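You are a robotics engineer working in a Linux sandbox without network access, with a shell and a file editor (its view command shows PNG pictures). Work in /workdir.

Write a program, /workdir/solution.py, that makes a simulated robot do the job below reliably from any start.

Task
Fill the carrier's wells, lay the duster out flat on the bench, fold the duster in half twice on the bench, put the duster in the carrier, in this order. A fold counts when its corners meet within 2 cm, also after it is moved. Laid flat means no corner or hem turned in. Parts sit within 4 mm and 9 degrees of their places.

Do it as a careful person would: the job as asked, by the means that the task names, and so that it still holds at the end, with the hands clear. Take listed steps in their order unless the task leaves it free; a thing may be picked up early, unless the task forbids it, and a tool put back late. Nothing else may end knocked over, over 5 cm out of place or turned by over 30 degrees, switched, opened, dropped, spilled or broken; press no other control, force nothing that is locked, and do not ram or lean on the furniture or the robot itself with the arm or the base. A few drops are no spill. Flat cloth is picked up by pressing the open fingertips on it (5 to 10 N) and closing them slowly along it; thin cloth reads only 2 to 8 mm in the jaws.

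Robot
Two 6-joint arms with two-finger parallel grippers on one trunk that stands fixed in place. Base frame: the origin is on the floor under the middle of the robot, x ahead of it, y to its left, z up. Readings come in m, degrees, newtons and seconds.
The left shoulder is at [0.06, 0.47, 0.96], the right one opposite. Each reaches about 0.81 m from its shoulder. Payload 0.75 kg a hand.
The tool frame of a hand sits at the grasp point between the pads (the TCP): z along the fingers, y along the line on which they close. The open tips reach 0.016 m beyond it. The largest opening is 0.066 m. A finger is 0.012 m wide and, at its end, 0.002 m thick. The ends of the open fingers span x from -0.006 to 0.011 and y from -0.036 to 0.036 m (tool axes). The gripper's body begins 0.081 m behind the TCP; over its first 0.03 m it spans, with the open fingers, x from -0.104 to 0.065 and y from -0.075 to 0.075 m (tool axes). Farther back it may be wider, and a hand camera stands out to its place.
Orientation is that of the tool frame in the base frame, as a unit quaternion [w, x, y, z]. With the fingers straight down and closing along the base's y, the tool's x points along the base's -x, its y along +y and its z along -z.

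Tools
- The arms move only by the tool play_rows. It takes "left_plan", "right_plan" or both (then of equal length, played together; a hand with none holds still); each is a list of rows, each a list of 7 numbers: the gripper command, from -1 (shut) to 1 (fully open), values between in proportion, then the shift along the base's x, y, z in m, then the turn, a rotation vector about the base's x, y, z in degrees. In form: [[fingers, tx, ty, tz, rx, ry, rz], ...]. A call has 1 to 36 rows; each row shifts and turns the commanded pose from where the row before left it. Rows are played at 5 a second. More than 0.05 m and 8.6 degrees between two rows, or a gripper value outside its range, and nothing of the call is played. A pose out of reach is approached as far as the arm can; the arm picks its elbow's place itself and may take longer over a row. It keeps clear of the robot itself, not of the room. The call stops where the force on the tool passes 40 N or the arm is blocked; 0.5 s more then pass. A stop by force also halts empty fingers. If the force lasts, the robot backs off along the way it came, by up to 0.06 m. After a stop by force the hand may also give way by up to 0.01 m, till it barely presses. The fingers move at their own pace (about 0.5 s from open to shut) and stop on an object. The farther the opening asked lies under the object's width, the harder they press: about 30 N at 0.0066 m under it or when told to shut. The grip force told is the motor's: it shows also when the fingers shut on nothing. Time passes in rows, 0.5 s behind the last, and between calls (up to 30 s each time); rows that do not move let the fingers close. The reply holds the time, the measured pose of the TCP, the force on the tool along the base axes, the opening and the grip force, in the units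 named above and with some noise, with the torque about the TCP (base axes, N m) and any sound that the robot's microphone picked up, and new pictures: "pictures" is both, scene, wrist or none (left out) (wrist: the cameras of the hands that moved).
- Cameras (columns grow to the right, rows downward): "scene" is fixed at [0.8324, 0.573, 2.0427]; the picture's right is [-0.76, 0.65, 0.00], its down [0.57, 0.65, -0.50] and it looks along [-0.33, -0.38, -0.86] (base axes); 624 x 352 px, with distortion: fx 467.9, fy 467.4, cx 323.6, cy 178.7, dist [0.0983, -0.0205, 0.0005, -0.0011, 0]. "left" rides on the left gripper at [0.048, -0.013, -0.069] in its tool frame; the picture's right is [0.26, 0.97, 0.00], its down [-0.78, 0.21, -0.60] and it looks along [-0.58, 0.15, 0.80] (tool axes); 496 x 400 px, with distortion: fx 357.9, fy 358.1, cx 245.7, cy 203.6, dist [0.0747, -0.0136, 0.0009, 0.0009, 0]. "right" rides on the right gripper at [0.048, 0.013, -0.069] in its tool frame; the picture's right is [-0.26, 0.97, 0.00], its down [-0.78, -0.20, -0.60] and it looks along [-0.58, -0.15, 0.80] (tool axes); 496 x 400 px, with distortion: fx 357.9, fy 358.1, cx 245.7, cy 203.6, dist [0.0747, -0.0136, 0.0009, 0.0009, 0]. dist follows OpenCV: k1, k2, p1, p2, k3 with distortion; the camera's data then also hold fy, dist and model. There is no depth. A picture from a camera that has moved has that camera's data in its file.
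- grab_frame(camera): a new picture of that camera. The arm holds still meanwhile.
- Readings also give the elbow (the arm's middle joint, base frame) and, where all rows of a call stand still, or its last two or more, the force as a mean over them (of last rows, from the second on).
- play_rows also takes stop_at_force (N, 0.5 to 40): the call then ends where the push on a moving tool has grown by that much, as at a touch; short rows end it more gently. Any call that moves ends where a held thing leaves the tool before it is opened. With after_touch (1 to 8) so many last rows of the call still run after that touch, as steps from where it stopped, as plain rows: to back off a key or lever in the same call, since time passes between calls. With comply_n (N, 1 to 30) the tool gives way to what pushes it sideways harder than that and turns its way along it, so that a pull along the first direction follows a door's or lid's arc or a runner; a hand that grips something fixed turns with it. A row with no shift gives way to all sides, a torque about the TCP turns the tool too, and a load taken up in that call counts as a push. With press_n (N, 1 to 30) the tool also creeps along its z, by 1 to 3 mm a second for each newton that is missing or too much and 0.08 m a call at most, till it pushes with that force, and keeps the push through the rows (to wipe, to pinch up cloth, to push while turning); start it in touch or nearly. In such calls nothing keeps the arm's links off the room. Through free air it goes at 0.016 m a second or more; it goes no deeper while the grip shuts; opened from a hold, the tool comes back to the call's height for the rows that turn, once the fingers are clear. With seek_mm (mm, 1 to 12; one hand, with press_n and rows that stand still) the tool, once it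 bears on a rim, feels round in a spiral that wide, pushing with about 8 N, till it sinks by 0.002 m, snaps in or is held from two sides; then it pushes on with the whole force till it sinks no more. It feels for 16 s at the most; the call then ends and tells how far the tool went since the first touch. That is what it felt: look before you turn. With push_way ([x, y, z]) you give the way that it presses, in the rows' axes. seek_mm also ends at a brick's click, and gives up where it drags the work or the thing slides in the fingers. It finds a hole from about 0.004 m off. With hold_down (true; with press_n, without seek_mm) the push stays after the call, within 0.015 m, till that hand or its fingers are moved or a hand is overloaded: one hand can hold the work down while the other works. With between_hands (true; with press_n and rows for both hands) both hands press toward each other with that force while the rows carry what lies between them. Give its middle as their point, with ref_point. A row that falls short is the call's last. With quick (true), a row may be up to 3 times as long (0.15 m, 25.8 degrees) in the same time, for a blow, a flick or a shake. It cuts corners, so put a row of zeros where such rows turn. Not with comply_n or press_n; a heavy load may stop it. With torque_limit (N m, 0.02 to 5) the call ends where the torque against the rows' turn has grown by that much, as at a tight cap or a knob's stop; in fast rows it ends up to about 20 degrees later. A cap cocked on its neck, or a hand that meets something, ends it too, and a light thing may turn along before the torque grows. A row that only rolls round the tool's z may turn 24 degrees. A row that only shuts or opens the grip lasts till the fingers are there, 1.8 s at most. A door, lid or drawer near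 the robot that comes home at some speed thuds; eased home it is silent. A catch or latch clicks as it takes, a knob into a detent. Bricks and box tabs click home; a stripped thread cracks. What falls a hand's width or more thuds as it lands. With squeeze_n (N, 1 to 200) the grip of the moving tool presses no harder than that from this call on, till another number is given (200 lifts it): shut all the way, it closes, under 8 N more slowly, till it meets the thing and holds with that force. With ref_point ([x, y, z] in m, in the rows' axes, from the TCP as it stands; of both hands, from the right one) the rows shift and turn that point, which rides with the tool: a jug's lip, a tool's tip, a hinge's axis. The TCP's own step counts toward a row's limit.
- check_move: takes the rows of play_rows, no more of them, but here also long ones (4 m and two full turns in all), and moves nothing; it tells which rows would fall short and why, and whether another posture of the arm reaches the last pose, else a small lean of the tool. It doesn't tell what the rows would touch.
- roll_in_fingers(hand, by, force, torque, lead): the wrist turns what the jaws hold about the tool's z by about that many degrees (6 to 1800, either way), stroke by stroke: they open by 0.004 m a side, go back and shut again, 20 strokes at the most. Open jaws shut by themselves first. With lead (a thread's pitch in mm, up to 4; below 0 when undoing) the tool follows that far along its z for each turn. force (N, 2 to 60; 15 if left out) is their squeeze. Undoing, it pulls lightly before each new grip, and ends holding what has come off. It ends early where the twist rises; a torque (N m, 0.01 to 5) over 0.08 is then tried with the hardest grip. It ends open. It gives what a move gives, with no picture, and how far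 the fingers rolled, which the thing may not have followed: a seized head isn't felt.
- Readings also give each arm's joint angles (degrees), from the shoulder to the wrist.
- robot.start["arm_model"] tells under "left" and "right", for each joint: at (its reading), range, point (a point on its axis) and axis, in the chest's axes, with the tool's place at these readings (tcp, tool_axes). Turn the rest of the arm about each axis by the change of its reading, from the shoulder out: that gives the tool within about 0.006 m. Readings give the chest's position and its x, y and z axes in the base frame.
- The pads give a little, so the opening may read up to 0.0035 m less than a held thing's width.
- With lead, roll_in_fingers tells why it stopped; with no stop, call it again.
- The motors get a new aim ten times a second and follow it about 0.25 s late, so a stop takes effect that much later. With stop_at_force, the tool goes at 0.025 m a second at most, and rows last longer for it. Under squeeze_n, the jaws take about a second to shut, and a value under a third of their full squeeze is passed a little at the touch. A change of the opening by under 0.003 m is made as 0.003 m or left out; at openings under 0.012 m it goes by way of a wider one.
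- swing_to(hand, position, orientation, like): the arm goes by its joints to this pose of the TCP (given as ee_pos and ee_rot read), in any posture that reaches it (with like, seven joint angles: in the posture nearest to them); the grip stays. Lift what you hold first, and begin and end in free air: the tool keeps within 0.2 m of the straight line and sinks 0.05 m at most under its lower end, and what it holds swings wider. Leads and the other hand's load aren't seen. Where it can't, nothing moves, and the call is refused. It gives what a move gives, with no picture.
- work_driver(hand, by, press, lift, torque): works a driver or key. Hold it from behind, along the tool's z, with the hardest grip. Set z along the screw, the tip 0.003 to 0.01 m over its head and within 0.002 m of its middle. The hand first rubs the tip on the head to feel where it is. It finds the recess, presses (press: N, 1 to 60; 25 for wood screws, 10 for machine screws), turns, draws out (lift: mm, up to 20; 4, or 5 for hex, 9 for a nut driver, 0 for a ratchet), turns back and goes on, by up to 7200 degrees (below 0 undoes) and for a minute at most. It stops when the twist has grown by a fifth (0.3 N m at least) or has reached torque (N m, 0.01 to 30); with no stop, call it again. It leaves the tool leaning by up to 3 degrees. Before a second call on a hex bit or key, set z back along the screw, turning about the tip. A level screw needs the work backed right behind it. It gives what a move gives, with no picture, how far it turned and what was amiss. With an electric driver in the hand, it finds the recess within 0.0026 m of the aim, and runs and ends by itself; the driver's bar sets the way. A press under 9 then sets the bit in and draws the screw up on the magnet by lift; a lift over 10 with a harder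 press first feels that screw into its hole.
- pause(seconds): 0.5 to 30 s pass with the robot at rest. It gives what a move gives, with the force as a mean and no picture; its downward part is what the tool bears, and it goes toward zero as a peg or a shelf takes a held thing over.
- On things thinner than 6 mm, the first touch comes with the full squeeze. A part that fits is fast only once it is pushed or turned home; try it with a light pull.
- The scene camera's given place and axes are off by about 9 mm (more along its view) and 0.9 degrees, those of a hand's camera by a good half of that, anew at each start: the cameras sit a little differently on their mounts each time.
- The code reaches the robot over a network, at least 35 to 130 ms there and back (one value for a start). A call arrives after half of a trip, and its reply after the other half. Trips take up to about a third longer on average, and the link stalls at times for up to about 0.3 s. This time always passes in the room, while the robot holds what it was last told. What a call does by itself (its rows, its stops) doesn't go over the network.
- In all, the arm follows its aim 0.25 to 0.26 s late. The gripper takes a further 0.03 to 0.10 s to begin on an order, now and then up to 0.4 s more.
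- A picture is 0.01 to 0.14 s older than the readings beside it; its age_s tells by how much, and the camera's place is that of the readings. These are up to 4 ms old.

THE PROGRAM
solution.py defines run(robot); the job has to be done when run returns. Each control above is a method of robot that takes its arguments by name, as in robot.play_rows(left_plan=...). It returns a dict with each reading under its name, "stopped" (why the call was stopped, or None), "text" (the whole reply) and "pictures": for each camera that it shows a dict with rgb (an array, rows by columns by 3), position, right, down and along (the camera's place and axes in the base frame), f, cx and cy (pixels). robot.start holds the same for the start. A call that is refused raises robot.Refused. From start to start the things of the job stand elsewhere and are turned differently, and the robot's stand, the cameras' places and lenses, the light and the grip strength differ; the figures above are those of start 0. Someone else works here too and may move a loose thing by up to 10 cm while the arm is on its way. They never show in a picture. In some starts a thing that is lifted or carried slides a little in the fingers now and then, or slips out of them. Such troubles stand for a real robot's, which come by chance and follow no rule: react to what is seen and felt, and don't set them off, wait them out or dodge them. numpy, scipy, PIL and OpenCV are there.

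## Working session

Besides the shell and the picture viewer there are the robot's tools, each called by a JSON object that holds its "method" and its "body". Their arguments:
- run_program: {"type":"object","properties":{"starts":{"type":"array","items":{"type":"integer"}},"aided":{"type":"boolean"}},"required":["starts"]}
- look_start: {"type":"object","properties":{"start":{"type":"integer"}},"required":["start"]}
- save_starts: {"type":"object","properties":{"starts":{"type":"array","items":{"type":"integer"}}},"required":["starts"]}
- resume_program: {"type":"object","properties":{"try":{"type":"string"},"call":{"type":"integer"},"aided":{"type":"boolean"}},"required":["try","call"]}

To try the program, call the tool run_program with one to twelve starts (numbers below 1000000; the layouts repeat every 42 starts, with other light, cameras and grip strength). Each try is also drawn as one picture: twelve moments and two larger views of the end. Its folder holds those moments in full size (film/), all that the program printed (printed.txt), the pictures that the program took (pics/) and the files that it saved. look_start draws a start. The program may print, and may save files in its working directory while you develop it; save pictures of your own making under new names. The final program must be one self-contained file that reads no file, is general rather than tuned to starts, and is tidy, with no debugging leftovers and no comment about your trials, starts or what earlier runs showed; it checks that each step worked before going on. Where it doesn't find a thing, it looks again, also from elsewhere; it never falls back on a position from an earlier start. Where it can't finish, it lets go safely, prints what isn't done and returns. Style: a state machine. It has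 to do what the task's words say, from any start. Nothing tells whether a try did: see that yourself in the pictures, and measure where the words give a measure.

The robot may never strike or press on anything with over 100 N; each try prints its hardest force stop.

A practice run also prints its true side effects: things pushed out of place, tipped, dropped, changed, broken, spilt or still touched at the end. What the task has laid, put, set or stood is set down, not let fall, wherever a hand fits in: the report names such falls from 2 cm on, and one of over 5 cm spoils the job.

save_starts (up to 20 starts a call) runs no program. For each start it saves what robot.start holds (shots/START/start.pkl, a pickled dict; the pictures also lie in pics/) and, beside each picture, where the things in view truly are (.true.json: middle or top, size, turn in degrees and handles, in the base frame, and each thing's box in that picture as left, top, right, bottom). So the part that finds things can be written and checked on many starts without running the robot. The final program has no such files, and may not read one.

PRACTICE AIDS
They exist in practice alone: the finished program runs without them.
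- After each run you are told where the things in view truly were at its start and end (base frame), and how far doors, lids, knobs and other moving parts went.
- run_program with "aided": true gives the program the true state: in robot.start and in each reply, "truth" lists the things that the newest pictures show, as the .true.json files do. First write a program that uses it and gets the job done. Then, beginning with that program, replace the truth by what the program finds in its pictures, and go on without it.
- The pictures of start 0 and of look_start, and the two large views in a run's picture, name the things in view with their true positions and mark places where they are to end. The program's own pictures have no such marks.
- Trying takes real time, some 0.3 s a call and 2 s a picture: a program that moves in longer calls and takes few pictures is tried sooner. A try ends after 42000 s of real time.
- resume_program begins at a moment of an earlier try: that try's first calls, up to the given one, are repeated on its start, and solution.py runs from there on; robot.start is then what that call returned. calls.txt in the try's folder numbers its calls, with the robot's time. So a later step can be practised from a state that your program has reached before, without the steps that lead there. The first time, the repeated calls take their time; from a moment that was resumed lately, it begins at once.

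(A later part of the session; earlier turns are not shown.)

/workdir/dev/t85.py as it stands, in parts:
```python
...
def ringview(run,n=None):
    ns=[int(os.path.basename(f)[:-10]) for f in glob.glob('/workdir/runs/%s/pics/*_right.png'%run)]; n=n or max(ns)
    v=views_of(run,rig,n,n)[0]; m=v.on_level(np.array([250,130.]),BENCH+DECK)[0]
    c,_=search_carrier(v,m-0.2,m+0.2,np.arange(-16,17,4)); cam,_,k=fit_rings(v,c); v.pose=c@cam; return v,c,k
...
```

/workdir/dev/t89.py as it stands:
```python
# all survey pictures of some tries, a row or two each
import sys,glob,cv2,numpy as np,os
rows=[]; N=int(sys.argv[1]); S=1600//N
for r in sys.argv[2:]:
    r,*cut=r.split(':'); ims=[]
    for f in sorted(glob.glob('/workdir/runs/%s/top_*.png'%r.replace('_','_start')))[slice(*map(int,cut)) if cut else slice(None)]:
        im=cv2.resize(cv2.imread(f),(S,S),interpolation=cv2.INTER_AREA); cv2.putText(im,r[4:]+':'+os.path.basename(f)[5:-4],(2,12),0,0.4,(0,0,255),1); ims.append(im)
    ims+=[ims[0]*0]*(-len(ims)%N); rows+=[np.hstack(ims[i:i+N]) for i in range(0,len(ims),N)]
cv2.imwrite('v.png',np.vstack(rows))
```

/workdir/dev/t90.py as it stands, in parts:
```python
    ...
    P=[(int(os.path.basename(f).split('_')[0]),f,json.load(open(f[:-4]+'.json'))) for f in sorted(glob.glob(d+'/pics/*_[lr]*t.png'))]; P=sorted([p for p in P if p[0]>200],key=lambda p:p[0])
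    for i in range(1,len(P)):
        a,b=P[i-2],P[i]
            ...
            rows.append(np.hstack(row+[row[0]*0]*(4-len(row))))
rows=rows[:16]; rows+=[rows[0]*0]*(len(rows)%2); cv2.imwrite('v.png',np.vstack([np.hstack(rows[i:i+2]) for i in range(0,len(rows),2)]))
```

{"method": "run_program", "body": {"starts": [159,160,161,162,163,164,165,166,167,168,169,170]}}

```text
start 159: the program ran to its end; ended at 1232 s after 730 calls; force stops 0; side effects: none; picture: runs/229_start159/film.png
truly, at the start (base frame, m): screen spray middle [0.622, -0.399, 0.796], turned -84.0 degrees; contact cleaner middle [0.607, -0.27, 0.791], turned -84.0 degrees; dusting brush middle [0.593, -0.145, 0.784], turned -84.0 degrees; heat paste middle [0.629, -0.463, 0.767], turned -84.0 degrees; solder dispenser middle [0.614, -0.334, 0.775], turned -84.0 degrees; fuse pack middle [0.6, -0.205, 0.77], turned -84.0 degrees; duster middle [0.49, 0.129, 0.761], its own corners [[0.464, 0.134, 0.741], [0.413, 0.063, 0.761], [0.617, 0.109, 0.741], [0.521, 0.236, 0.742]], 24% lying open; carrier top [0.409, -0.261, 0.744], turned -87.0 degrees; folded blue t-shirt middle [0.506, -0.727, 0.769], turned -86.0 degrees; folded blue t-shirt middle [0.512, -0.734, 0.749], turned -89.0 degrees
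truly, at the end (base frame, m): screen spray middle [0.489, -0.403, 0.796], turned -30.0 degrees; contact cleaner middle [0.491, -0.465, 0.791], turned -102.0 degrees; dusting brush middle [0.421, -0.406, 0.784], turned -99.0 degrees; heat paste middle [0.422, -0.468, 0.767], turned 169.0 degrees; solder dispenser middle [0.349, -0.409, 0.775], turned -82.0 degrees; fuse pack middle [0.352, -0.471, 0.77], turned -87.0 degrees; duster middle [0.404, -0.262, 0.748], its own corners [[0.316, -0.191, 0.745], [0.332, -0.201, 0.76], [0.323, -0.187, 0.749], [0.316, -0.193, 0.748]], 27% lying open; bench top [0.596, -0.238, 0.74], turned -87.0 degrees; carrier top [0.409, -0.261, 0.744], turned -87.0 degrees; blue plug middle [0.291, 0.534, 0.746], turned -87.0 degrees; white plug middle [0.285, 0.589, 0.746], turned -87.0 degrees; blue lead middle [0.422, 0.539, 0.743]; white lead middle [0.419, 0.593, 0.743]; yellow plug middle [0.291, 0.644, 0.746], turned -87.0 degrees; house-call carrier middle [0.412, -0.326, 0.757], turned -87.0 degrees; yellow lead middle [0.416, 0.649, 0.743]
fold_second: the fingers got no good hold of the duster
Done.

start 160: the program ran to its end; ended at 981 s after 607 calls; force stops 0; side effects: none; picture: runs/229_start160/film.png
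truly, at the start (base frame, m): screen spray middle [0.625, -0.432, 0.796], turned -89.0 degrees; contact cleaner middle [0.622, -0.302, 0.791], turned -89.0 degrees; dusting brush middle [0.619, -0.177, 0.784], turned -89.0 degrees; heat paste middle [0.627, -0.497, 0.767], turned -89.0 degrees; solder dispenser middle [0.623, -0.367, 0.775], turned -89.0 degrees; fuse pack middle [0.62, -0.237, 0.77], turned -89.0 degrees; duster middle [0.515, 0.101, 0.761], its own corners [[0.489, 0.107, 0.741], [0.437, 0.036, 0.761], [0.641, 0.078, 0.741], [0.549, 0.207, 0.742]], 24% lying open; bench top [0.614, -0.268, 0.74], turned -88.0 degrees; carrier top [0.427, -0.288, 0.744], turned -88.0 degrees; house-call carrier middle [0.428, -0.353, 0.757], turned -88.0 degrees; long steel tray middle [0.623, -0.337, 0.746], turned -89.0 degrees
truly, at the end (base frame, m): screen spray middle [0.504, -0.431, 0.796], turned -138.0 degrees; contact cleaner middle [0.506, -0.493, 0.791], turned -105.0 degrees; dusting brush middle [0.435, -0.432, 0.784], turned -158.0 degrees; heat paste middle [0.437, -0.494, 0.767], turned 173.0 degrees; solder dispenser middle [0.365, -0.434, 0.775], turned -88.0 degrees; fuse pack middle [0.368, -0.497, 0.77], turned -88.0 degrees; duster middle [0.425, -0.284, 0.748], its own corners [[0.345, -0.207, 0.747], [0.354, -0.215, 0.759], [0.345, -0.216, 0.764], [0.344, -0.206, 0.745]], 24% lying open; bench top [0.614, -0.268, 0.74], turned -88.0 degrees; carrier top [0.427, -0.288, 0.744], turned -88.0 degrees; house-call carrier middle [0.429, -0.353, 0.757], turned -88.0 degrees; folded blue t-shirt middle [0.514, -0.755, 0.769], turned -87.0 degrees; folded blue t-shirt middle [0.52, -0.762, 0.749], turned -90.0 degrees; long steel tray middle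 [0.623, -0.337, 0.746], turned -89.0 degrees
Done.

start 161: the program ran to its end; ended at 661 s after 393 calls; force stops 0; side effects: none; picture: runs/229_start161/film.png
truly, at the start (base frame, m): screen spray middle [0.557, -0.345, 0.796], turned -96.0 degrees; contact cleaner middle [0.571, -0.216, 0.791], turned -96.0 degrees; dusting brush middle [0.585, -0.091, 0.784], turned -96.0 degrees; heat paste middle [0.549, -0.409, 0.767], turned -96.0 degrees; solder dispenser middle [0.564, -0.28, 0.775], turned -96.0 degrees; fuse pack middle [0.578, -0.151, 0.77], turned -96.0 degrees; duster middle [0.518, 0.163, 0.761], its own corners [[0.493, 0.172, 0.741], [0.432, 0.109, 0.761], [0.64, 0.125, 0.741], [0.564, 0.265, 0.742]], 24% lying open; carrier top [0.381, -0.211, 0.744], turned -96.0 degrees; house-call carrier middle [0.375, -0.276, 0.757], turned -96.0 degrees; long steel tray middle [0.567, -0.25, 0.746], turned -96.0 degrees; folded blue t-shirt middle [0.409, -0.686, 0.769], turned -94.0 degrees
truly, at the end (base frame, m): screen spray middle [0.44, -0.362, 0.796], turned -62.0 degrees; contact cleaner middle [0.434, -0.425, 0.791], turned -122.0 degrees; dusting brush middle [0.37, -0.357, 0.784], turned -91.0 degrees; heat paste middle [0.365, -0.418, 0.767], turned -102.0 degrees; solder dispenser middle [0.302, -0.351, 0.775], turned -92.0 degrees; fuse pack middle [0.296, -0.412, 0.77], turned -95.0 degrees; duster middle [0.374, -0.22, 0.748], its own corners [[0.301, -0.134, 0.746], [0.303, -0.13, 0.748], [0.305, -0.133, 0.755], [0.303, -0.133, 0.745]], 27% lying open; bench top [0.569, -0.215, 0.74], turned -96.0 degrees; carrier top [0.381, -0.211, 0.744], turned -96.0 degrees; folded blue t-shirt middle [0.409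, -0.686, 0.769], turned -94.0 degrees; folded blue t-shirt middle [0.415, -0.693, 0.749], turned -97.0 degrees; house-call carrier middle [0.375, -0.276, 0.757], turned -96.0 degrees
Done.

start 162: the program ran to its end; ended at 778 s after 486 calls; force stops 0; side effects: none; picture: runs/229_start162/film.png
truly, at the start (base frame, m): screen spray middle [0.579, -0.366, 0.796], turned -87.0 degrees; contact cleaner middle [0.572, -0.236, 0.791], turned -87.0 degrees; dusting brush middle [0.564, -0.112, 0.784], turned -87.0 degrees; heat paste middle [0.583, -0.431, 0.767], turned -87.0 degrees; solder dispenser middle [0.575, -0.301, 0.775], turned -87.0 degrees; fuse pack middle [0.568, -0.172, 0.77], turned -87.0 degrees; duster middle [0.461, 0.174, 0.761], its own corners [[0.435, 0.179, 0.741], [0.385, 0.107, 0.761], [0.588, 0.155, 0.741], [0.491, 0.282, 0.742]], 24% lying open; bench top [0.571, -0.191, 0.74], turned -87.0 degrees; carrier top [0.385, -0.217, 0.744], turned -87.0 degrees; house-call carrier middle [0.389, -0.282, 0.757], turned -87.0 degrees; long steel tray middle [0.574, -0.271, 0.746], turned -87.0 degrees
truly, at the end (base frame, m): screen spray middle [0.465, -0.357, 0.796], turned -45.0 degrees; contact cleaner middle [0.47, -0.42, 0.791], turned -104.0 degrees; dusting brush middle [0.398, -0.361, 0.784], turned -95.0 degrees; heat paste middle [0.401, -0.425, 0.767], turned 165.0 degrees; solder dispenser middle [0.327, -0.365, 0.775], turned -84.0 degrees; fuse pack middle [0.331, -0.428, 0.77], turned -87.0 degrees; duster middle [0.382, -0.223, 0.748], its own corners [[0.295, -0.149, 0.745], [0.297, -0.148, 0.754], [0.3, -0.147, 0.751], [0.298, -0.152, 0.75]], 26% lying open; bench top [0.571, -0.191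, 0.74], turned -87.0 degrees; carrier top [0.385, -0.217, 0.744], turned -87.0 degrees; folded blue t-shirt middle [0.487, -0.682, 0.769], turned -85.0 degrees; house-call carrier middle [0.389, -0.282, 0.757], turned -87.0 degrees; folded blue t-shirt middle [0.494, -0.688, 0.749], turned -88.0 degrees; long steel tray middle [0.574, -0.271, 0.746], turned -87.0 degrees
Done.

start 163: the program ran to its end; ended at 3681 s after 2230 calls; force stops 0; side effects: none; picture: runs/229_start163/film.png
truly, at the start (base frame, m): screen spray middle [0.624, -0.436, 0.796], turned -88.0 degrees; contact cleaner middle [0.62, -0.306, 0.791], turned -88.0 degrees; dusting brush middle [0.616, -0.181, 0.784], turned -88.0 degrees; heat paste middle [0.626, -0.501, 0.767], turned -88.0 degrees; solder dispenser middle [0.622, -0.371, 0.775], turned -88.0 degrees; fuse pack middle [0.618, -0.241, 0.77], turned -88.0 degrees; duster middle [0.499, 0.112, 0.761], its own corners [[0.473, 0.117, 0.741], [0.423, 0.045, 0.761], [0.626, 0.092, 0.741], [0.53, 0.22, 0.742]], 24% lying open; bench top [0.608, -0.254, 0.74], turned -87.0 degrees; carrier top [0.421, -0.279, 0.744], turned -87.0 degrees; house-call carrier middle [0.425, -0.344, 0.757], turned -87.0 degrees; long steel tray middle [0.621, -0.341, 0.746], turned -88.0 degrees
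truly, at the end (base frame, m): screen spray middle [0.502, -0.42, 0.796], turned -135.0 degrees; contact cleaner middle [0.505, -0.483, 0.791], turned -106.0 degrees; dusting brush middle [0.434, -0.423, 0.784], turned -140.0 degrees; heat paste middle [0.438, -0.486, 0.767], turned 167.0 degrees; solder dispenser middle [0.363, -0.427, 0.775], turned -86.0 degrees; fuse pack middle [0.366, -0.49, 0.77], turned -87.0 degrees; duster middle [0.388, 0.191, 0.743], its own corners [[0.309, 0.02, 0.744], [0.303, 0.032, 0.751], [0.315, 0.36, 0.745], [0.311, 0.358, 0.744]], 51% lying open; bench top [0.608, -0.254, 0.74], turned -87.0 degrees; carrier top [0.422, -0.279, 0.744], turned -87.0 degrees; blue plug middle [0.298, 0.515, 0.746], turned -87.0 degrees; white plug middle [0.291, 0.57, 0.746], turned -87.0 degrees; blue lead middle [0.429, 0.521, 0.743]; white lead middle [0.426, 0.576, 0.743]; house-call carrier middle [0.425, -0.344, 0.757], turned -87.0 degrees; folded blue t-shirt middle [0.521, -0.744, 0.769], turned -86.0 degrees; folded blue t-shirt middle [0.528, -0.751, 0.749], turned -88.0 degrees
place_part: the fuse pack slipped out of the fingers
fold_second: the fingers got no good hold of the duster
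fold_first: the duster's lower half does not lie straight
fold_second: the fingers got no good hold of the duster
open_duster: a place on the duster is out of reach
open_duster: the fingers got no hold of the duster
open_duster: the duster's corner is no longer where it was seen
open_duster: the duster's corner is no longer where it was seen
fold_second: the fingers got no good hold of the duster
fold_second: the fingers got no good hold of the duster
Not done: the duster is not folded twice; the duster is not in the carrier.

start 164: the program ran to its end; ended at 2349 s after 1375 calls; force stops 1, the hardest at 45 N; side effects: none; picture: runs/229_start164/film.png
truly, at the start (base frame, m): screen spray middle [0.565, -0.449, 0.796], turned -94.0 degrees; contact cleaner middle [0.575, -0.32, 0.791], turned -94.0 degrees; dusting brush middle [0.585, -0.195, 0.784], turned -94.0 degrees; heat paste middle [0.561, -0.514, 0.767], turned -94.0 degrees; solder dispenser middle [0.57, -0.384, 0.775], turned -94.0 degrees; fuse pack middle [0.58, -0.255, 0.77], turned -94.0 degrees; duster middle [0.518, 0.121, 0.761], its own corners [[0.493, 0.13, 0.741], [0.432, 0.067, 0.761], [0.64, 0.083, 0.741], [0.564, 0.223, 0.742]], 24% lying open; bench top [0.57, -0.257, 0.74], turned -96.0 degrees; carrier top [0.382, -0.254, 0.744], turned -96.0 degrees; house-call carrier middle [0.376, -0.318, 0.757], turned -96.0 degrees; long steel tray middle [0.573, -0.355, 0.746], turned -94.0 degrees
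truly, at the end (base frame, m): screen spray middle [0.44, -0.404, 0.796], turned -51.0 degrees; contact cleaner middle [0.434, -0.467, 0.791], turned -109.0 degrees; dusting brush middle [0.372, -0.397, 0.784], turned -140.0 degrees; heat paste middle [0.365, -0.461, 0.767], turned 150.0 degrees; solder dispenser middle [0.301, -0.392, 0.775], turned -91.0 degrees; fuse pack middle [0.295, -0.453, 0.77], turned -96.0 degrees; duster middle [0.378, -0.253, 0.748], its own corners [[0.304, -0.168, 0.75], [0.32, -0.172, 0.765], [0.305, -0.171, 0.758], [0.303, -0.17, 0.754]], 27% lying open; bench top [0.57, -0.257, 0.74], turned -96.0 degrees; carrier top [0.382, -0.254, 0.744], turned -96.0 degrees; house-call carrier middle [0.376, -0.318, 0.757], turned -96.0 degrees; folded blue t-shirt middle [0.411, -0.728, 0.769], turned -94.0 degrees; folded blue t-shirt middle [0.416, -0.736, 0.749], turned -97.0 degrees; long steel tray middle [0.573, -0.355, 0.746], turned -94.0 degrees
open_duster: the duster's corner is no longer where it was seen
open_duster: a place on the duster is out of reach
Done.

start 165: the program ran to its end; ended at 568 s after 351 calls; force stops 0; side effects: none; picture: runs/229_start165/film.png
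truly, at the start (base frame, m): screen spray middle [0.547, -0.313, 0.796], turned -94.0 degrees; contact cleaner middle [0.555, -0.183, 0.791], turned -94.0 degrees; dusting brush middle [0.563, -0.059, 0.784], turned -94.0 degrees; heat paste middle [0.543, -0.378, 0.767], turned -94.0 degrees; solder dispenser middle [0.551, -0.248, 0.775], turned -94.0 degrees; fuse pack middle [0.56, -0.118, 0.77], turned -94.0 degrees; duster middle [0.484, 0.213, 0.761], its own corners [[0.459, 0.221, 0.741], [0.401, 0.155, 0.761], [0.608, 0.181, 0.741], [0.525, 0.318, 0.742]], 24% lying open; bench top [0.555, -0.161, 0.74], turned -93.0 degrees; carrier top [0.367, -0.167, 0.744], turned -93.0 degrees; house-call carrier middle [0.363, -0.232, 0.757], turned -93.0 degrees; long steel tray middle [0.553, -0.218, 0.746], turned -94.0 degrees; folded blue t-shirt middle [0.418, -0.64, 0.769], turned -92.0 degrees
truly, at the end (base frame, m): screen spray middle [0.432, -0.315, 0.796], turned -65.0 degrees; contact cleaner middle [0.428, -0.378, 0.791], turned -105.0 degrees; dusting brush middle [0.362, -0.312, 0.784], turned -86.0 degrees; heat paste middle [0.36, -0.375, 0.767], turned -85.0 degrees; solder dispenser middle [0.294, -0.31, 0.775], turned -73.0 degrees; fuse pack middle [0.29, -0.371, 0.77], turned -92.0 degrees; duster middle [0.359, -0.17, 0.748], its own corners [[0.29, -0.082, 0.747], [0.29, -0.081, 0.749], [0.283, -0.089, 0.749], [0.291, -0.081, 0.745]], 26% lying open; bench top [0.555, -0.161, 0.74], turned -93.0 degrees; carrier top [0.366, -0.167, 0.744], turned -93.0 degrees; folded blue t-shirt middle [0.418, -0.64, 0.769], turned -92.0 degrees; folded blue t-shirt middle [0.424, -0.647, 0.749], turned -94.0 degrees; house-call carrier middle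 [0.363, -0.232, 0.757], turned -93.0 degrees
Done.

start 166: the program ran to its end; ended at 715 s after 424 calls; force stops 0; side effects: none; picture: runs/229_start166/film.png
truly, at the start (base frame, m): screen spray middle [0.605, -0.374, 0.796], turned -86.0 degrees; contact cleaner middle [0.596, -0.244, 0.791], turned -86.0 degrees; dusting brush middle [0.586, -0.119, 0.784], turned -86.0 degrees; heat paste middle [0.61, -0.439, 0.767], turned -86.0 degrees; solder dispenser middle [0.6, -0.309, 0.775], turned -86.0 degrees; fuse pack middle [0.591, -0.179, 0.77], turned -86.0 degrees; duster middle [0.475, 0.149, 0.761], its own corners [[0.449, 0.154, 0.741], [0.4, 0.081, 0.761], [0.602, 0.132, 0.741], [0.504, 0.257, 0.742]], 24% lying open; bench top [0.59, -0.215, 0.74], turned -86.0 degrees; carrier top [0.404, -0.243, 0.744], turned -86.0 degrees; house-call carrier middle [0.408, -0.308, 0.757], turned -86.0 degrees; long steel tray middle [0.598, -0.279, 0.746], turned -86.0 degrees
truly, at the end (base frame, m): screen spray middle [0.486, -0.381, 0.796], turned -32.0 degrees; contact cleaner middle [0.491, -0.444, 0.791], turned -100.0 degrees; dusting brush middle [0.419, -0.386, 0.784], turned -102.0 degrees; heat paste middle [0.422, -0.449, 0.767], turned 167.0 degrees; solder dispenser middle [0.348, -0.392, 0.775], turned -91.0 degrees; fuse pack middle [0.352, -0.454, 0.77], turned -86.0 degrees; duster middle [0.405, -0.24, 0.749], its own corners [[0.318, -0.173, 0.745], [0.32, -0.169, 0.753], [0.316, -0.168, 0.748], [0.32, -0.175, 0.747]], 26% lying open; bench top [0.59, -0.215, 0.74], turned -86.0 degrees; carrier top [0.404, -0.243, 0.744], turned -86.0 degrees; blue plug middle [0.267, 0.55, 0.746], turned -86.0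 degrees; blue lead middle [0.398, 0.557, 0.743]; white plug middle [0.26, 0.604, 0.746], turned -86.0 degrees; white lead middle [0.394, 0.612, 0.743]; yellow plug middle [0.265, 0.66, 0.746], turned -86.0 degrees; yellow lead middle [0.39, 0.667, 0.743]; house-call carrier middle [0.408, -0.308, 0.757], turned -86.0 degrees
Done.

start 167: the program ran to its end; ended at 841 s after 465 calls; force stops 3, the hardest at 40 N; side effects: none; picture: runs/229_start167/film.png
truly, at the start (base frame, m): screen spray middle [0.623, -0.411, 0.796], turned -88.0 degrees; contact cleaner middle [0.619, -0.281, 0.791], turned -88.0 degrees; dusting brush middle [0.614, -0.156, 0.784], turned -88.0 degrees; heat paste middle [0.626, -0.476, 0.767], turned -88.0 degrees; solder dispenser middle [0.621, -0.346, 0.775], turned -88.0 degrees; fuse pack middle [0.616, -0.216, 0.77], turned -88.0 degrees; duster middle [0.504, 0.124, 0.761], its own corners [[0.477, 0.129, 0.741], [0.427, 0.058, 0.761], [0.631, 0.105, 0.741], [0.534, 0.232, 0.742]], 24% lying open; carrier top [0.427, -0.267, 0.744], turned -87.0 degrees; house-call carrier middle [0.43, -0.332, 0.757], turned -87.0 degrees; long steel tray middle [0.62, -0.316, 0.746], turned -88.0 degrees
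truly, at the end (base frame, m): screen spray middle [0.508, -0.406, 0.796], turned -39.0 degrees; contact cleaner middle [0.512, -0.469, 0.791], turned -102.0 degrees; dusting brush middle [0.44, -0.41, 0.784], turned -104.0 degrees; heat paste middle [0.445, -0.473, 0.767], turned 177.0 degrees; solder dispenser middle [0.37, -0.414, 0.775], turned -86.0 degrees; fuse pack middle [0.374, -0.479, 0.77], turned -87.0 degrees; duster middle [0.422, -0.278, 0.748], its own corners [[0.344, -0.203, 0.747], [0.339, -0.202, 0.75], [0.339, -0.205, 0.752], [0.344, -0.201, 0.745]], 27% lying open; bench top [0.613, -0.241, 0.74], turned -87.0 degrees; carrier top [0.428, -0.266, 0.744], turned -87.0 degrees; blue plug middle [0.3, 0.527, 0.746], turned -87.0 degrees; white plug middle [0.294, 0.582, 0.746], turned -87.0 degrees; blue lead middle [0.431, 0.533, 0.743]; white lead middle [0.428, 0.588, 0.743]; house-call carrier middle [0.431, -0.331, 0.757], turned -87.0 degrees; folded blue t-shirt middle [0.528, -0.731, 0.769], turned -86.0 degrees; folded blue t-shirt middle [0.535, -0.738, 0.749], turned -88.0 degrees
stow_duster: the finger did not get under the duster
stow_duster: the finger did not get under the duster
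stow_duster: the finger did not get under the duster
stow_duster: the finger did not get under the duster
stow_duster: the finger did not get under the duster
Done.

start 168: the program ran to its end; ended at 3644 s after 2187 calls; force stops 0; side effects: none; picture: runs/229_start168/film.png
truly, at the start (base frame, m): screen spray middle [0.606, -0.273, 0.796], turned -85.0 degrees; contact cleaner middle [0.595, -0.143, 0.791], turned -85.0 degrees; dusting brush middle [0.585, -0.019, 0.784], turned -85.0 degrees; heat paste middle [0.612, -0.338, 0.767], turned -85.0 degrees; solder dispenser middle [0.601, -0.208, 0.775], turned -85.0 degrees; fuse pack middle [0.59, -0.079, 0.77], turned -85.0 degrees; duster middle [0.475, 0.264, 0.761], its own corners [[0.448, 0.268, 0.741], [0.4, 0.195, 0.761], [0.602, 0.248, 0.741], [0.502, 0.373, 0.742]], 24% lying open; bench top [0.594, -0.098, 0.74], turned -85.0 degrees; carrier top [0.409, -0.129, 0.744], turned -85.0 degrees; folded blue t-shirt middle [0.522, -0.591, 0.769], turned -84.0 degrees; folded blue t-shirt middle [0.529, -0.597, 0.749], turned -87.0 degrees
truly, at the end (base frame, m): screen spray middle [0.494, -0.267, 0.796], turned -140.0 degrees; contact cleaner middle [0.498, -0.329, 0.791], turned -92.0 degrees; dusting brush middle [0.424, -0.273, 0.784], turned -53.0 degrees; heat paste middle [0.43, -0.336, 0.767], turned -71.0 degrees; solder dispenser middle [0.355, -0.279, 0.775], turned -79.0 degrees; fuse pack middle [0.361, -0.342, 0.77], turned -85.0 degrees; duster middle [0.433, 0.21, 0.742], its own corners [[0.59, 0.384, 0.749], [0.275, 0.346, 0.741], [0.276, 0.04, 0.741], [0.585, 0.062, 0.752]], 96% lying open; bench top [0.594, -0.098, 0.74], turned -85.0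 degrees; carrier top [0.409, -0.129, 0.744], turned -85.0 degrees; folded blue t-shirt middle [0.522, -0.591, 0.769], turned -84.0 degrees; folded blue t-shirt middle [0.529, -0.597, 0.749], turned -87.0 degrees; house-call carrier middle [0.415, -0.193, 0.757], turned -85.0 degrees
open_duster: a place on the duster is out of reach
fold_first: the duster's lower half does not lie straight
fold_second: the fingers got no good hold of the duster
fold_first: the fingers got no hold of the duster
fold_first: the duster's lower half does not lie straight
fold_first: the duster's lower half does not lie straight
fold_first: the duster's lower half does not lie straight
fold_first: the duster's lower half does not lie straight
open_duster: a place on the duster is out of reach
fold_first: the duster's lower half does not lie straight
fold_first: the duster's corner is no longer where it was seen
Not done: the duster is not folded twice; the duster is not in the carrier.

start 169: the program ran to its end; ended at 834 s after 486 calls; force stops 0; side effects: none; picture: runs/229_start169/film.png
truly, at the start (base frame, m): screen spray middle [0.57, -0.365, 0.796], turned -93.0 degrees; contact cleaner middle [0.578, -0.236, 0.791], turned -93.0 degrees; dusting brush middle [0.585, -0.111, 0.784], turned -93.0 degrees; heat paste middle [0.566, -0.43, 0.767], turned -93.0 degrees; solder dispenser middle [0.574, -0.301, 0.775], turned -93.0 degrees; fuse pack middle [0.581, -0.171, 0.77], turned -93.0 degrees; duster middle [0.51, 0.17, 0.761], its own corners [[0.484, 0.178, 0.741], [0.426, 0.112, 0.761], [0.634, 0.136, 0.741], [0.552, 0.273, 0.742]], 24% lying open; bench top [0.577, -0.206, 0.74], turned -93.0 degrees; carrier top [0.389, -0.21, 0.744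], turned -93.0 degrees; house-call carrier middle [0.385, -0.275, 0.757], turned -93.0 degrees; long steel tray middle [0.575, -0.271, 0.746], turned -93.0 degrees
truly, at the end (base frame, m): screen spray middle [0.461, -0.356, 0.796], turned -54.0 degrees; contact cleaner middle [0.434, -0.434, 0.788], turned -74.0 degrees; dusting brush middle [0.393, -0.353, 0.784], turned -92.0 degrees; heat paste middle [0.388, -0.416, 0.767], turned -35.0 degrees; solder dispenser middle [0.321, -0.351, 0.775], turned -81.0 degrees; fuse pack middle [0.319, -0.414, 0.77], turned -91.0 degrees; duster middle [0.387, -0.217, 0.748], its own corners [[0.311, -0.132, 0.746], [0.313, -0.13, 0.748], [0.314, -0.134, 0.751], [0.31, -0.133, 0.745]], 26% lying open; bench top [0.577, -0.206, 0.74], turned -93.0 degrees; carrier top [0.393, -0.208, 0.744], turned -92.0 degrees; blue plug middle [0.354, 0.593, 0.746], turned -93.0 degrees; white plug middle [0.354, 0.648, 0.746], turned -93.0 degrees; folded blue t-shirt middle [0.436, -0.683, 0.769], turned -92.0 degrees; folded blue t-shirt middle [0.442, -0.691, 0.749], turned -95.0 degrees; blue lead middle [0.485, 0.584, 0.743]; yellow plug middle [0.366, 0.703, 0.746], turned -93.0 degrees; house-call carrier middle [0.391, -0.273, 0.757], turned -92.0 degrees
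place_part: the heat paste slipped out of the fingers
take_part: the heat paste is no longer where it was seen
take_part: the heat paste is no longer where it was seen
Done.

start 170: the program ran to its end; ended at 2334 s after 1367 calls; force stops 0; side effects: none; picture: runs/229_start170/film.png
truly, at the start (base frame, m): screen spray middle [0.577, -0.402, 0.796], turned -94.0 degrees; contact cleaner middle [0.586, -0.272, 0.791], turned -94.0 degrees; dusting brush middle [0.594, -0.148, 0.784], turned -94.0 degrees; heat paste middle [0.573, -0.467, 0.767], turned -94.0 degrees; solder dispenser middle [0.582, -0.337, 0.775], turned -94.0 degrees; fuse pack middle [0.59, -0.208, 0.77], turned -94.0 degrees; duster middle [0.523, 0.147, 0.761], its own corners [[0.498, 0.156, 0.741], [0.438, 0.092, 0.761], [0.646, 0.11, 0.741], [0.568, 0.249, 0.742]], 24% lying open; bench top [0.58, -0.23, 0.74], turned -95.0 degrees; carrier top [0.392, -0.229, 0.744], turned -95.0 degrees; house-call carrier middle [0.386, -0.294, 0.757], turned -95.0 degrees; long steel tray middle [0.584, -0.307, 0.746], turned -94.0 degrees
truly, at the end (base frame, m): screen spray middle [0.452, -0.379, 0.796], turned -48.0 degrees; contact cleaner middle [0.446, -0.442, 0.791], turned -108.0 degrees; dusting brush middle [0.383, -0.375, 0.784], turned -90.0 degrees; heat paste middle [0.379, -0.436, 0.767], turned -98.0 degrees; solder dispenser middle [0.313, -0.368, 0.775], turned -79.0 degrees; fuse pack middle [0.308, -0.432, 0.77], turned 86.0 degrees; duster middle [0.389, -0.23, 0.749], its own corners [[0.318, -0.148, 0.753], [0.32, -0.145, 0.745], [0.323, -0.145, 0.749], [0.365, -0.172, 0.751]], 27% lying open; bench top [0.58, -0.23, 0.74], turned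 -95.0 degrees; carrier top [0.392, -0.229, 0.744], turned -95.0 degrees; blue plug middle [0.379, 0.575, 0.746], turned -95.0 degrees; white plug middle [0.38, 0.63, 0.746], turned -95.0 degrees; folded blue t-shirt middle [0.426, -0.703, 0.769], turned -94.0 degrees; house-call carrier middle [0.386, -0.294, 0.757], turned -95.0 degrees; yellow plug middle [0.394, 0.684, 0.746], turned -95.0 degrees; folded blue t-shirt middle [0.432, -0.711, 0.749], turned -96.0 degrees; blue lead middle [0.51, 0.562, 0.743]
fold_second: the fingers got no good hold of the duster
fold_second: the fingers got no good hold of the duster
fold_second: the fingers got no good hold of the duster
fold_second: a layer of the duster stayed behind
fold_second: the fingers got no good hold of the duster
fold_second: the fingers got no good hold of the duster
Done.
```

```bash
cd /workdir/dev; (for s in 159 160 163 164; do python3 replay.py 229_start$s > ../runs/229_start$s/replay.txt 2>&1; done) & (for s in 162 168 170; do python3 replay.py 229_start$s > ../runs/229_start$s/replay.txt 2>&1; done); wait; python3 t89.py 14 229_159 229_160 229_163 229_164
```

```text
(no output)
```

View /workdir/dev/v.png

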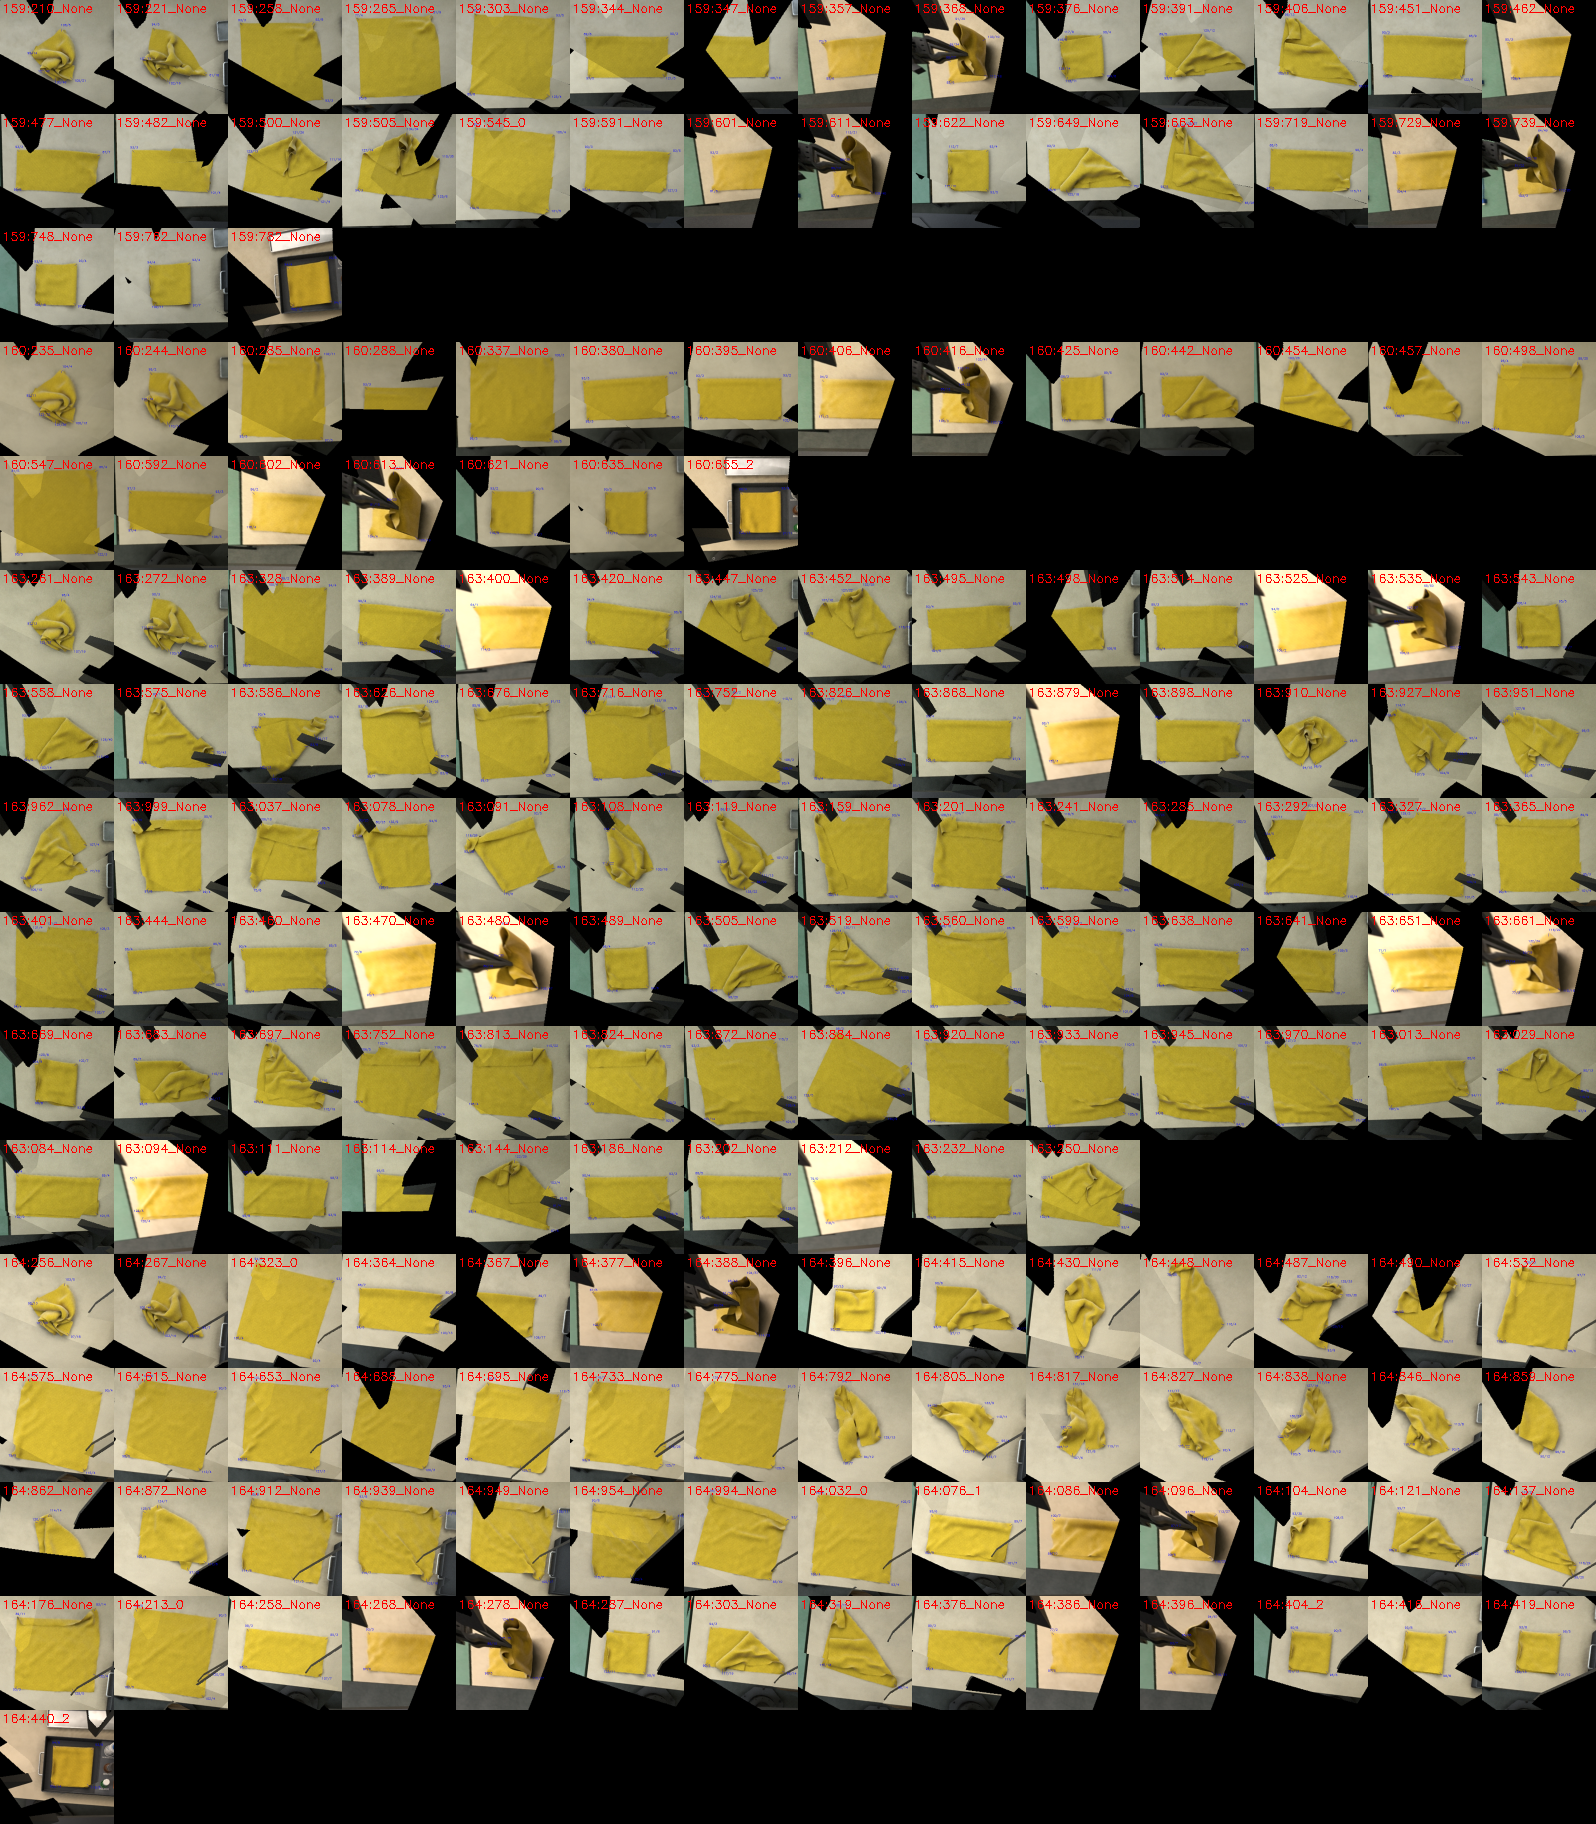

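```bash
cd /workdir/dev; sed -i 's/for i in range(1,len(P)):/for i in range(1,len(P)-1):/; s/rows=rows\[:16\]; /rows=rows[:26]; /' t90.py; python3 t90.py 229; python3 -c "
import cv2; im=cv2.imread('v.png'); print(im.shape); h=(im.shape[0]//200+1)//2*200; cv2.imwrite('v.png',im[:h]); cv2.imwrite('v2.png',im[h:])"
```

```text
(2200, 1600, 3)
```

View /workdir/dev/v.png

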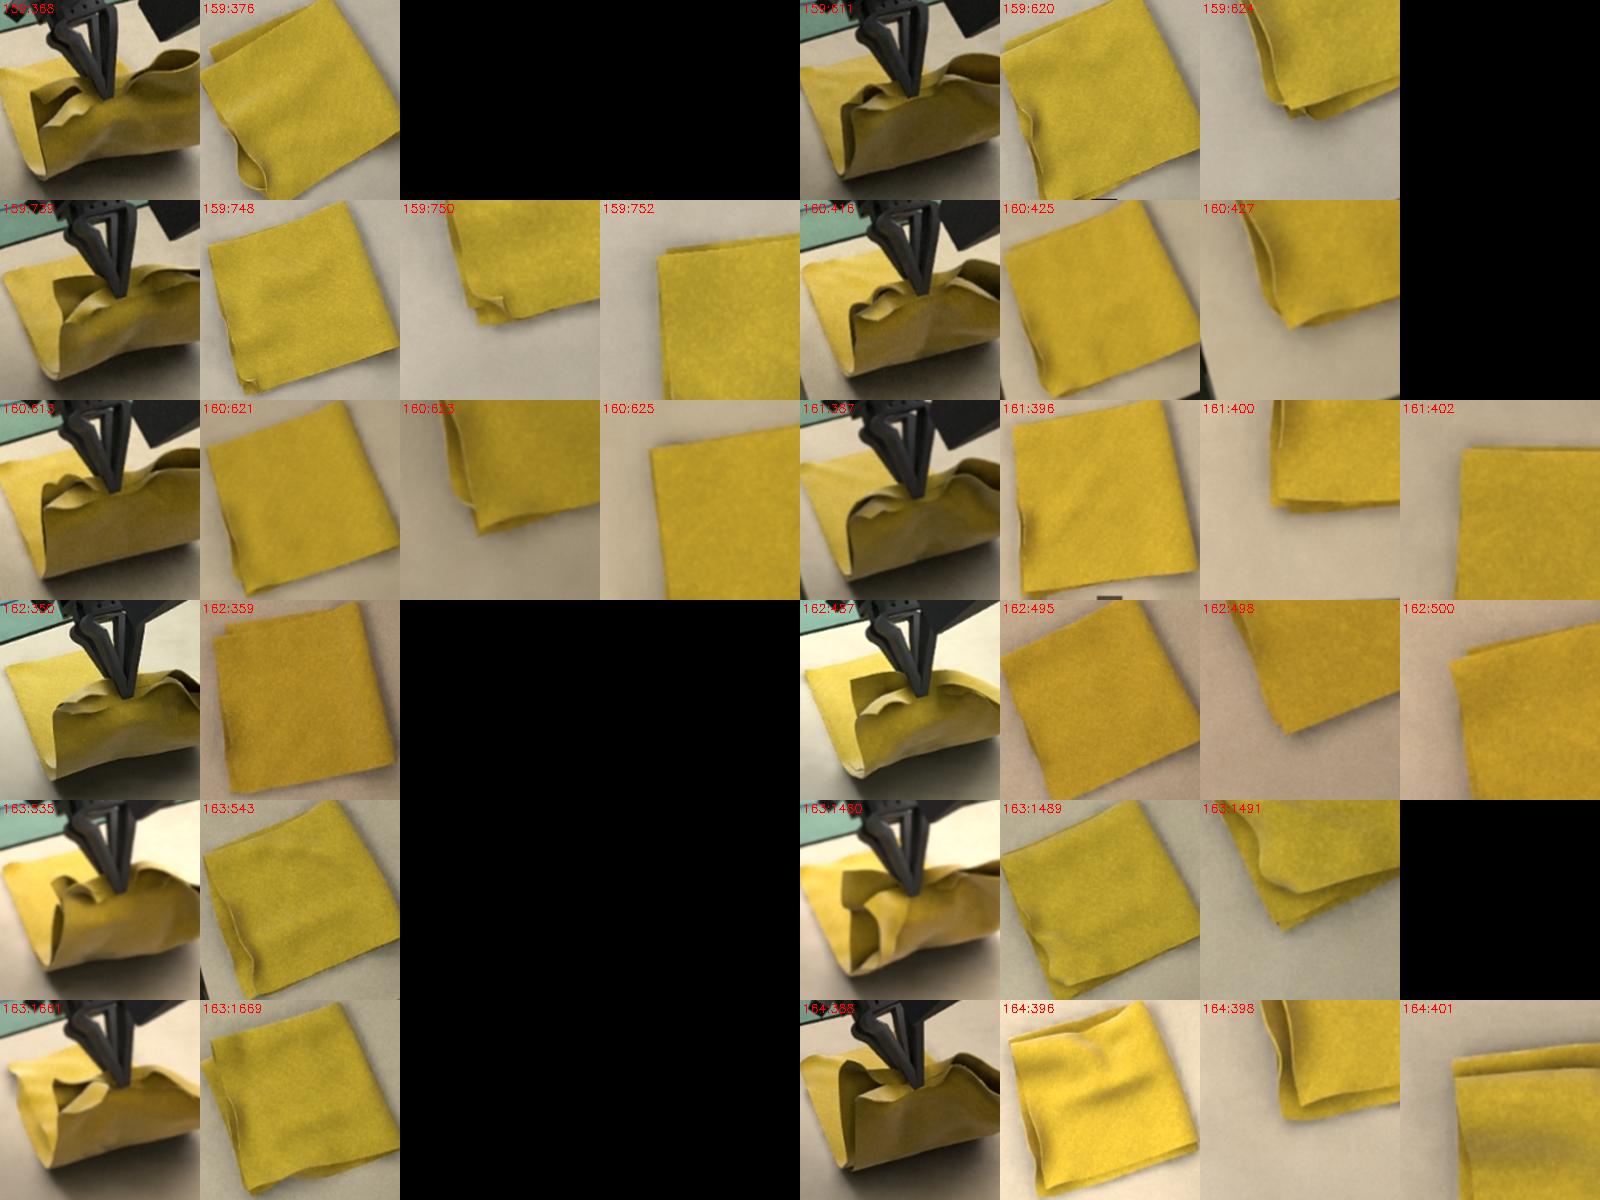

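View /workdir/dev/v2.png

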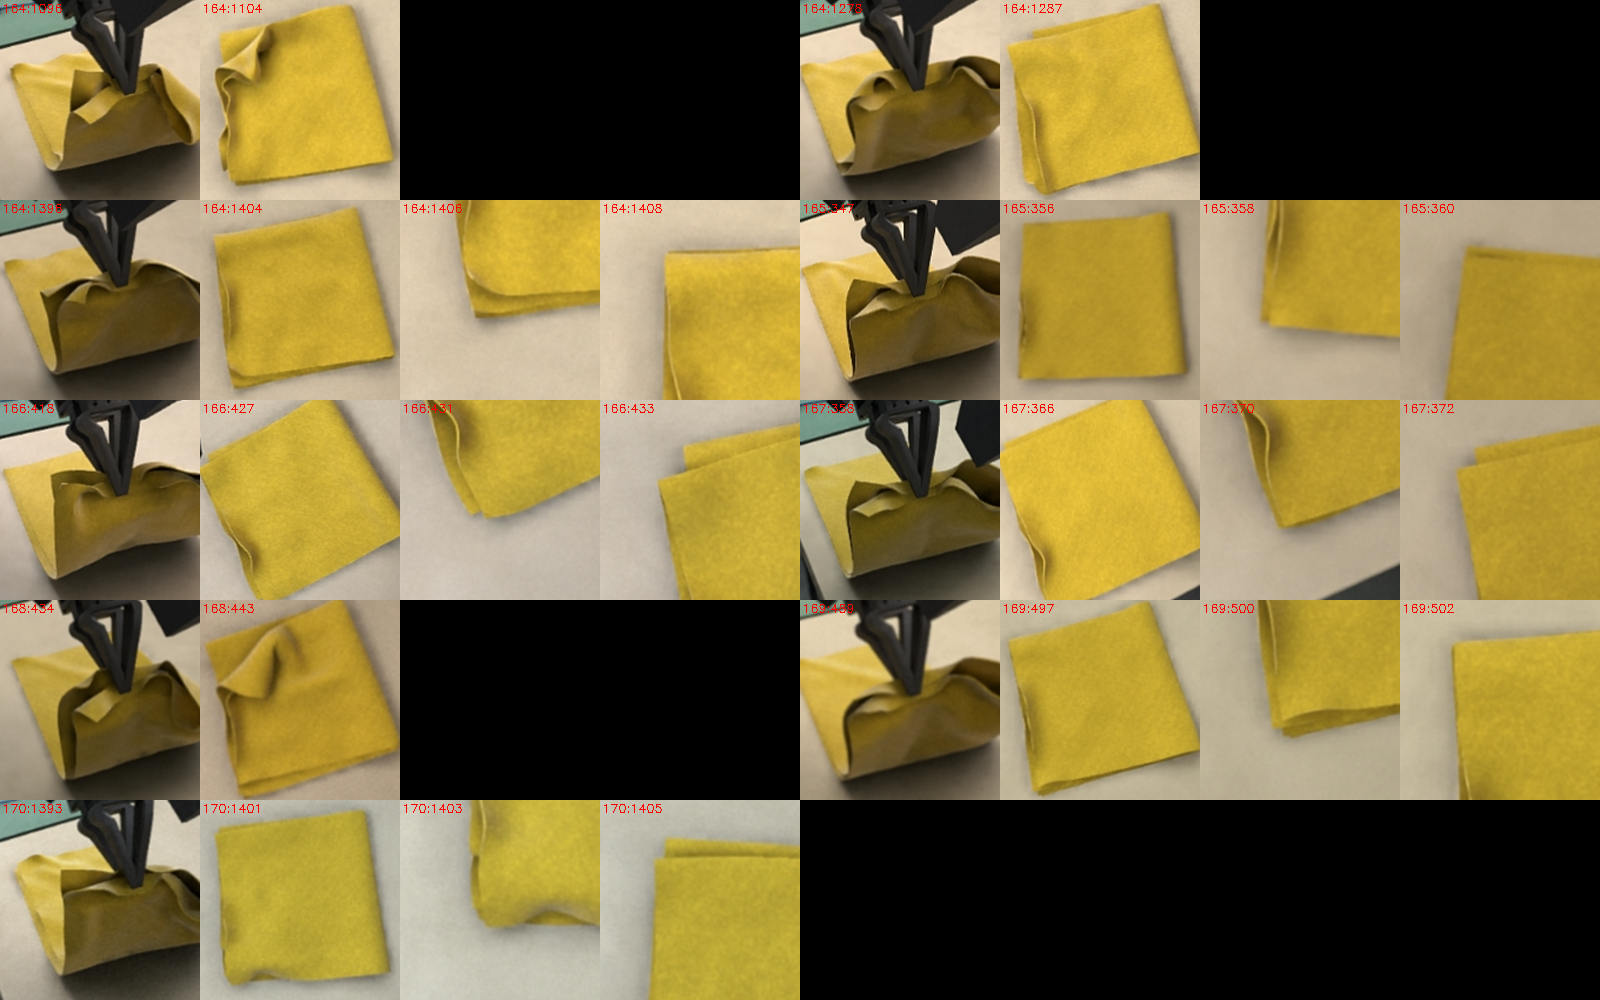

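```bash
cd /workdir/dev; python3 t89.py 14 229_168 229_170; cp v.png v2.png; ls ../runs/229_start169/pics/*right.png | sed 's/.*\///; s/_right.png//' | tr '\n' ' '
```

```text
000 005 007 010 012 015 017 020 022 043 045 048 052 058 067 070 072 075 077 080 082 085 087 089 093 096 098 100 103 105 108 110 112 115 117 121 126 131 139 141 144 150 155 162 164 173 178 180 182 185 191 195 202 205 208 213 218 228 230 234 241 245 256 258 261 269 273 282 300 350 402 426 429 431 439 442 444 453 456 458 479 489 517 530 532 534 536 
```

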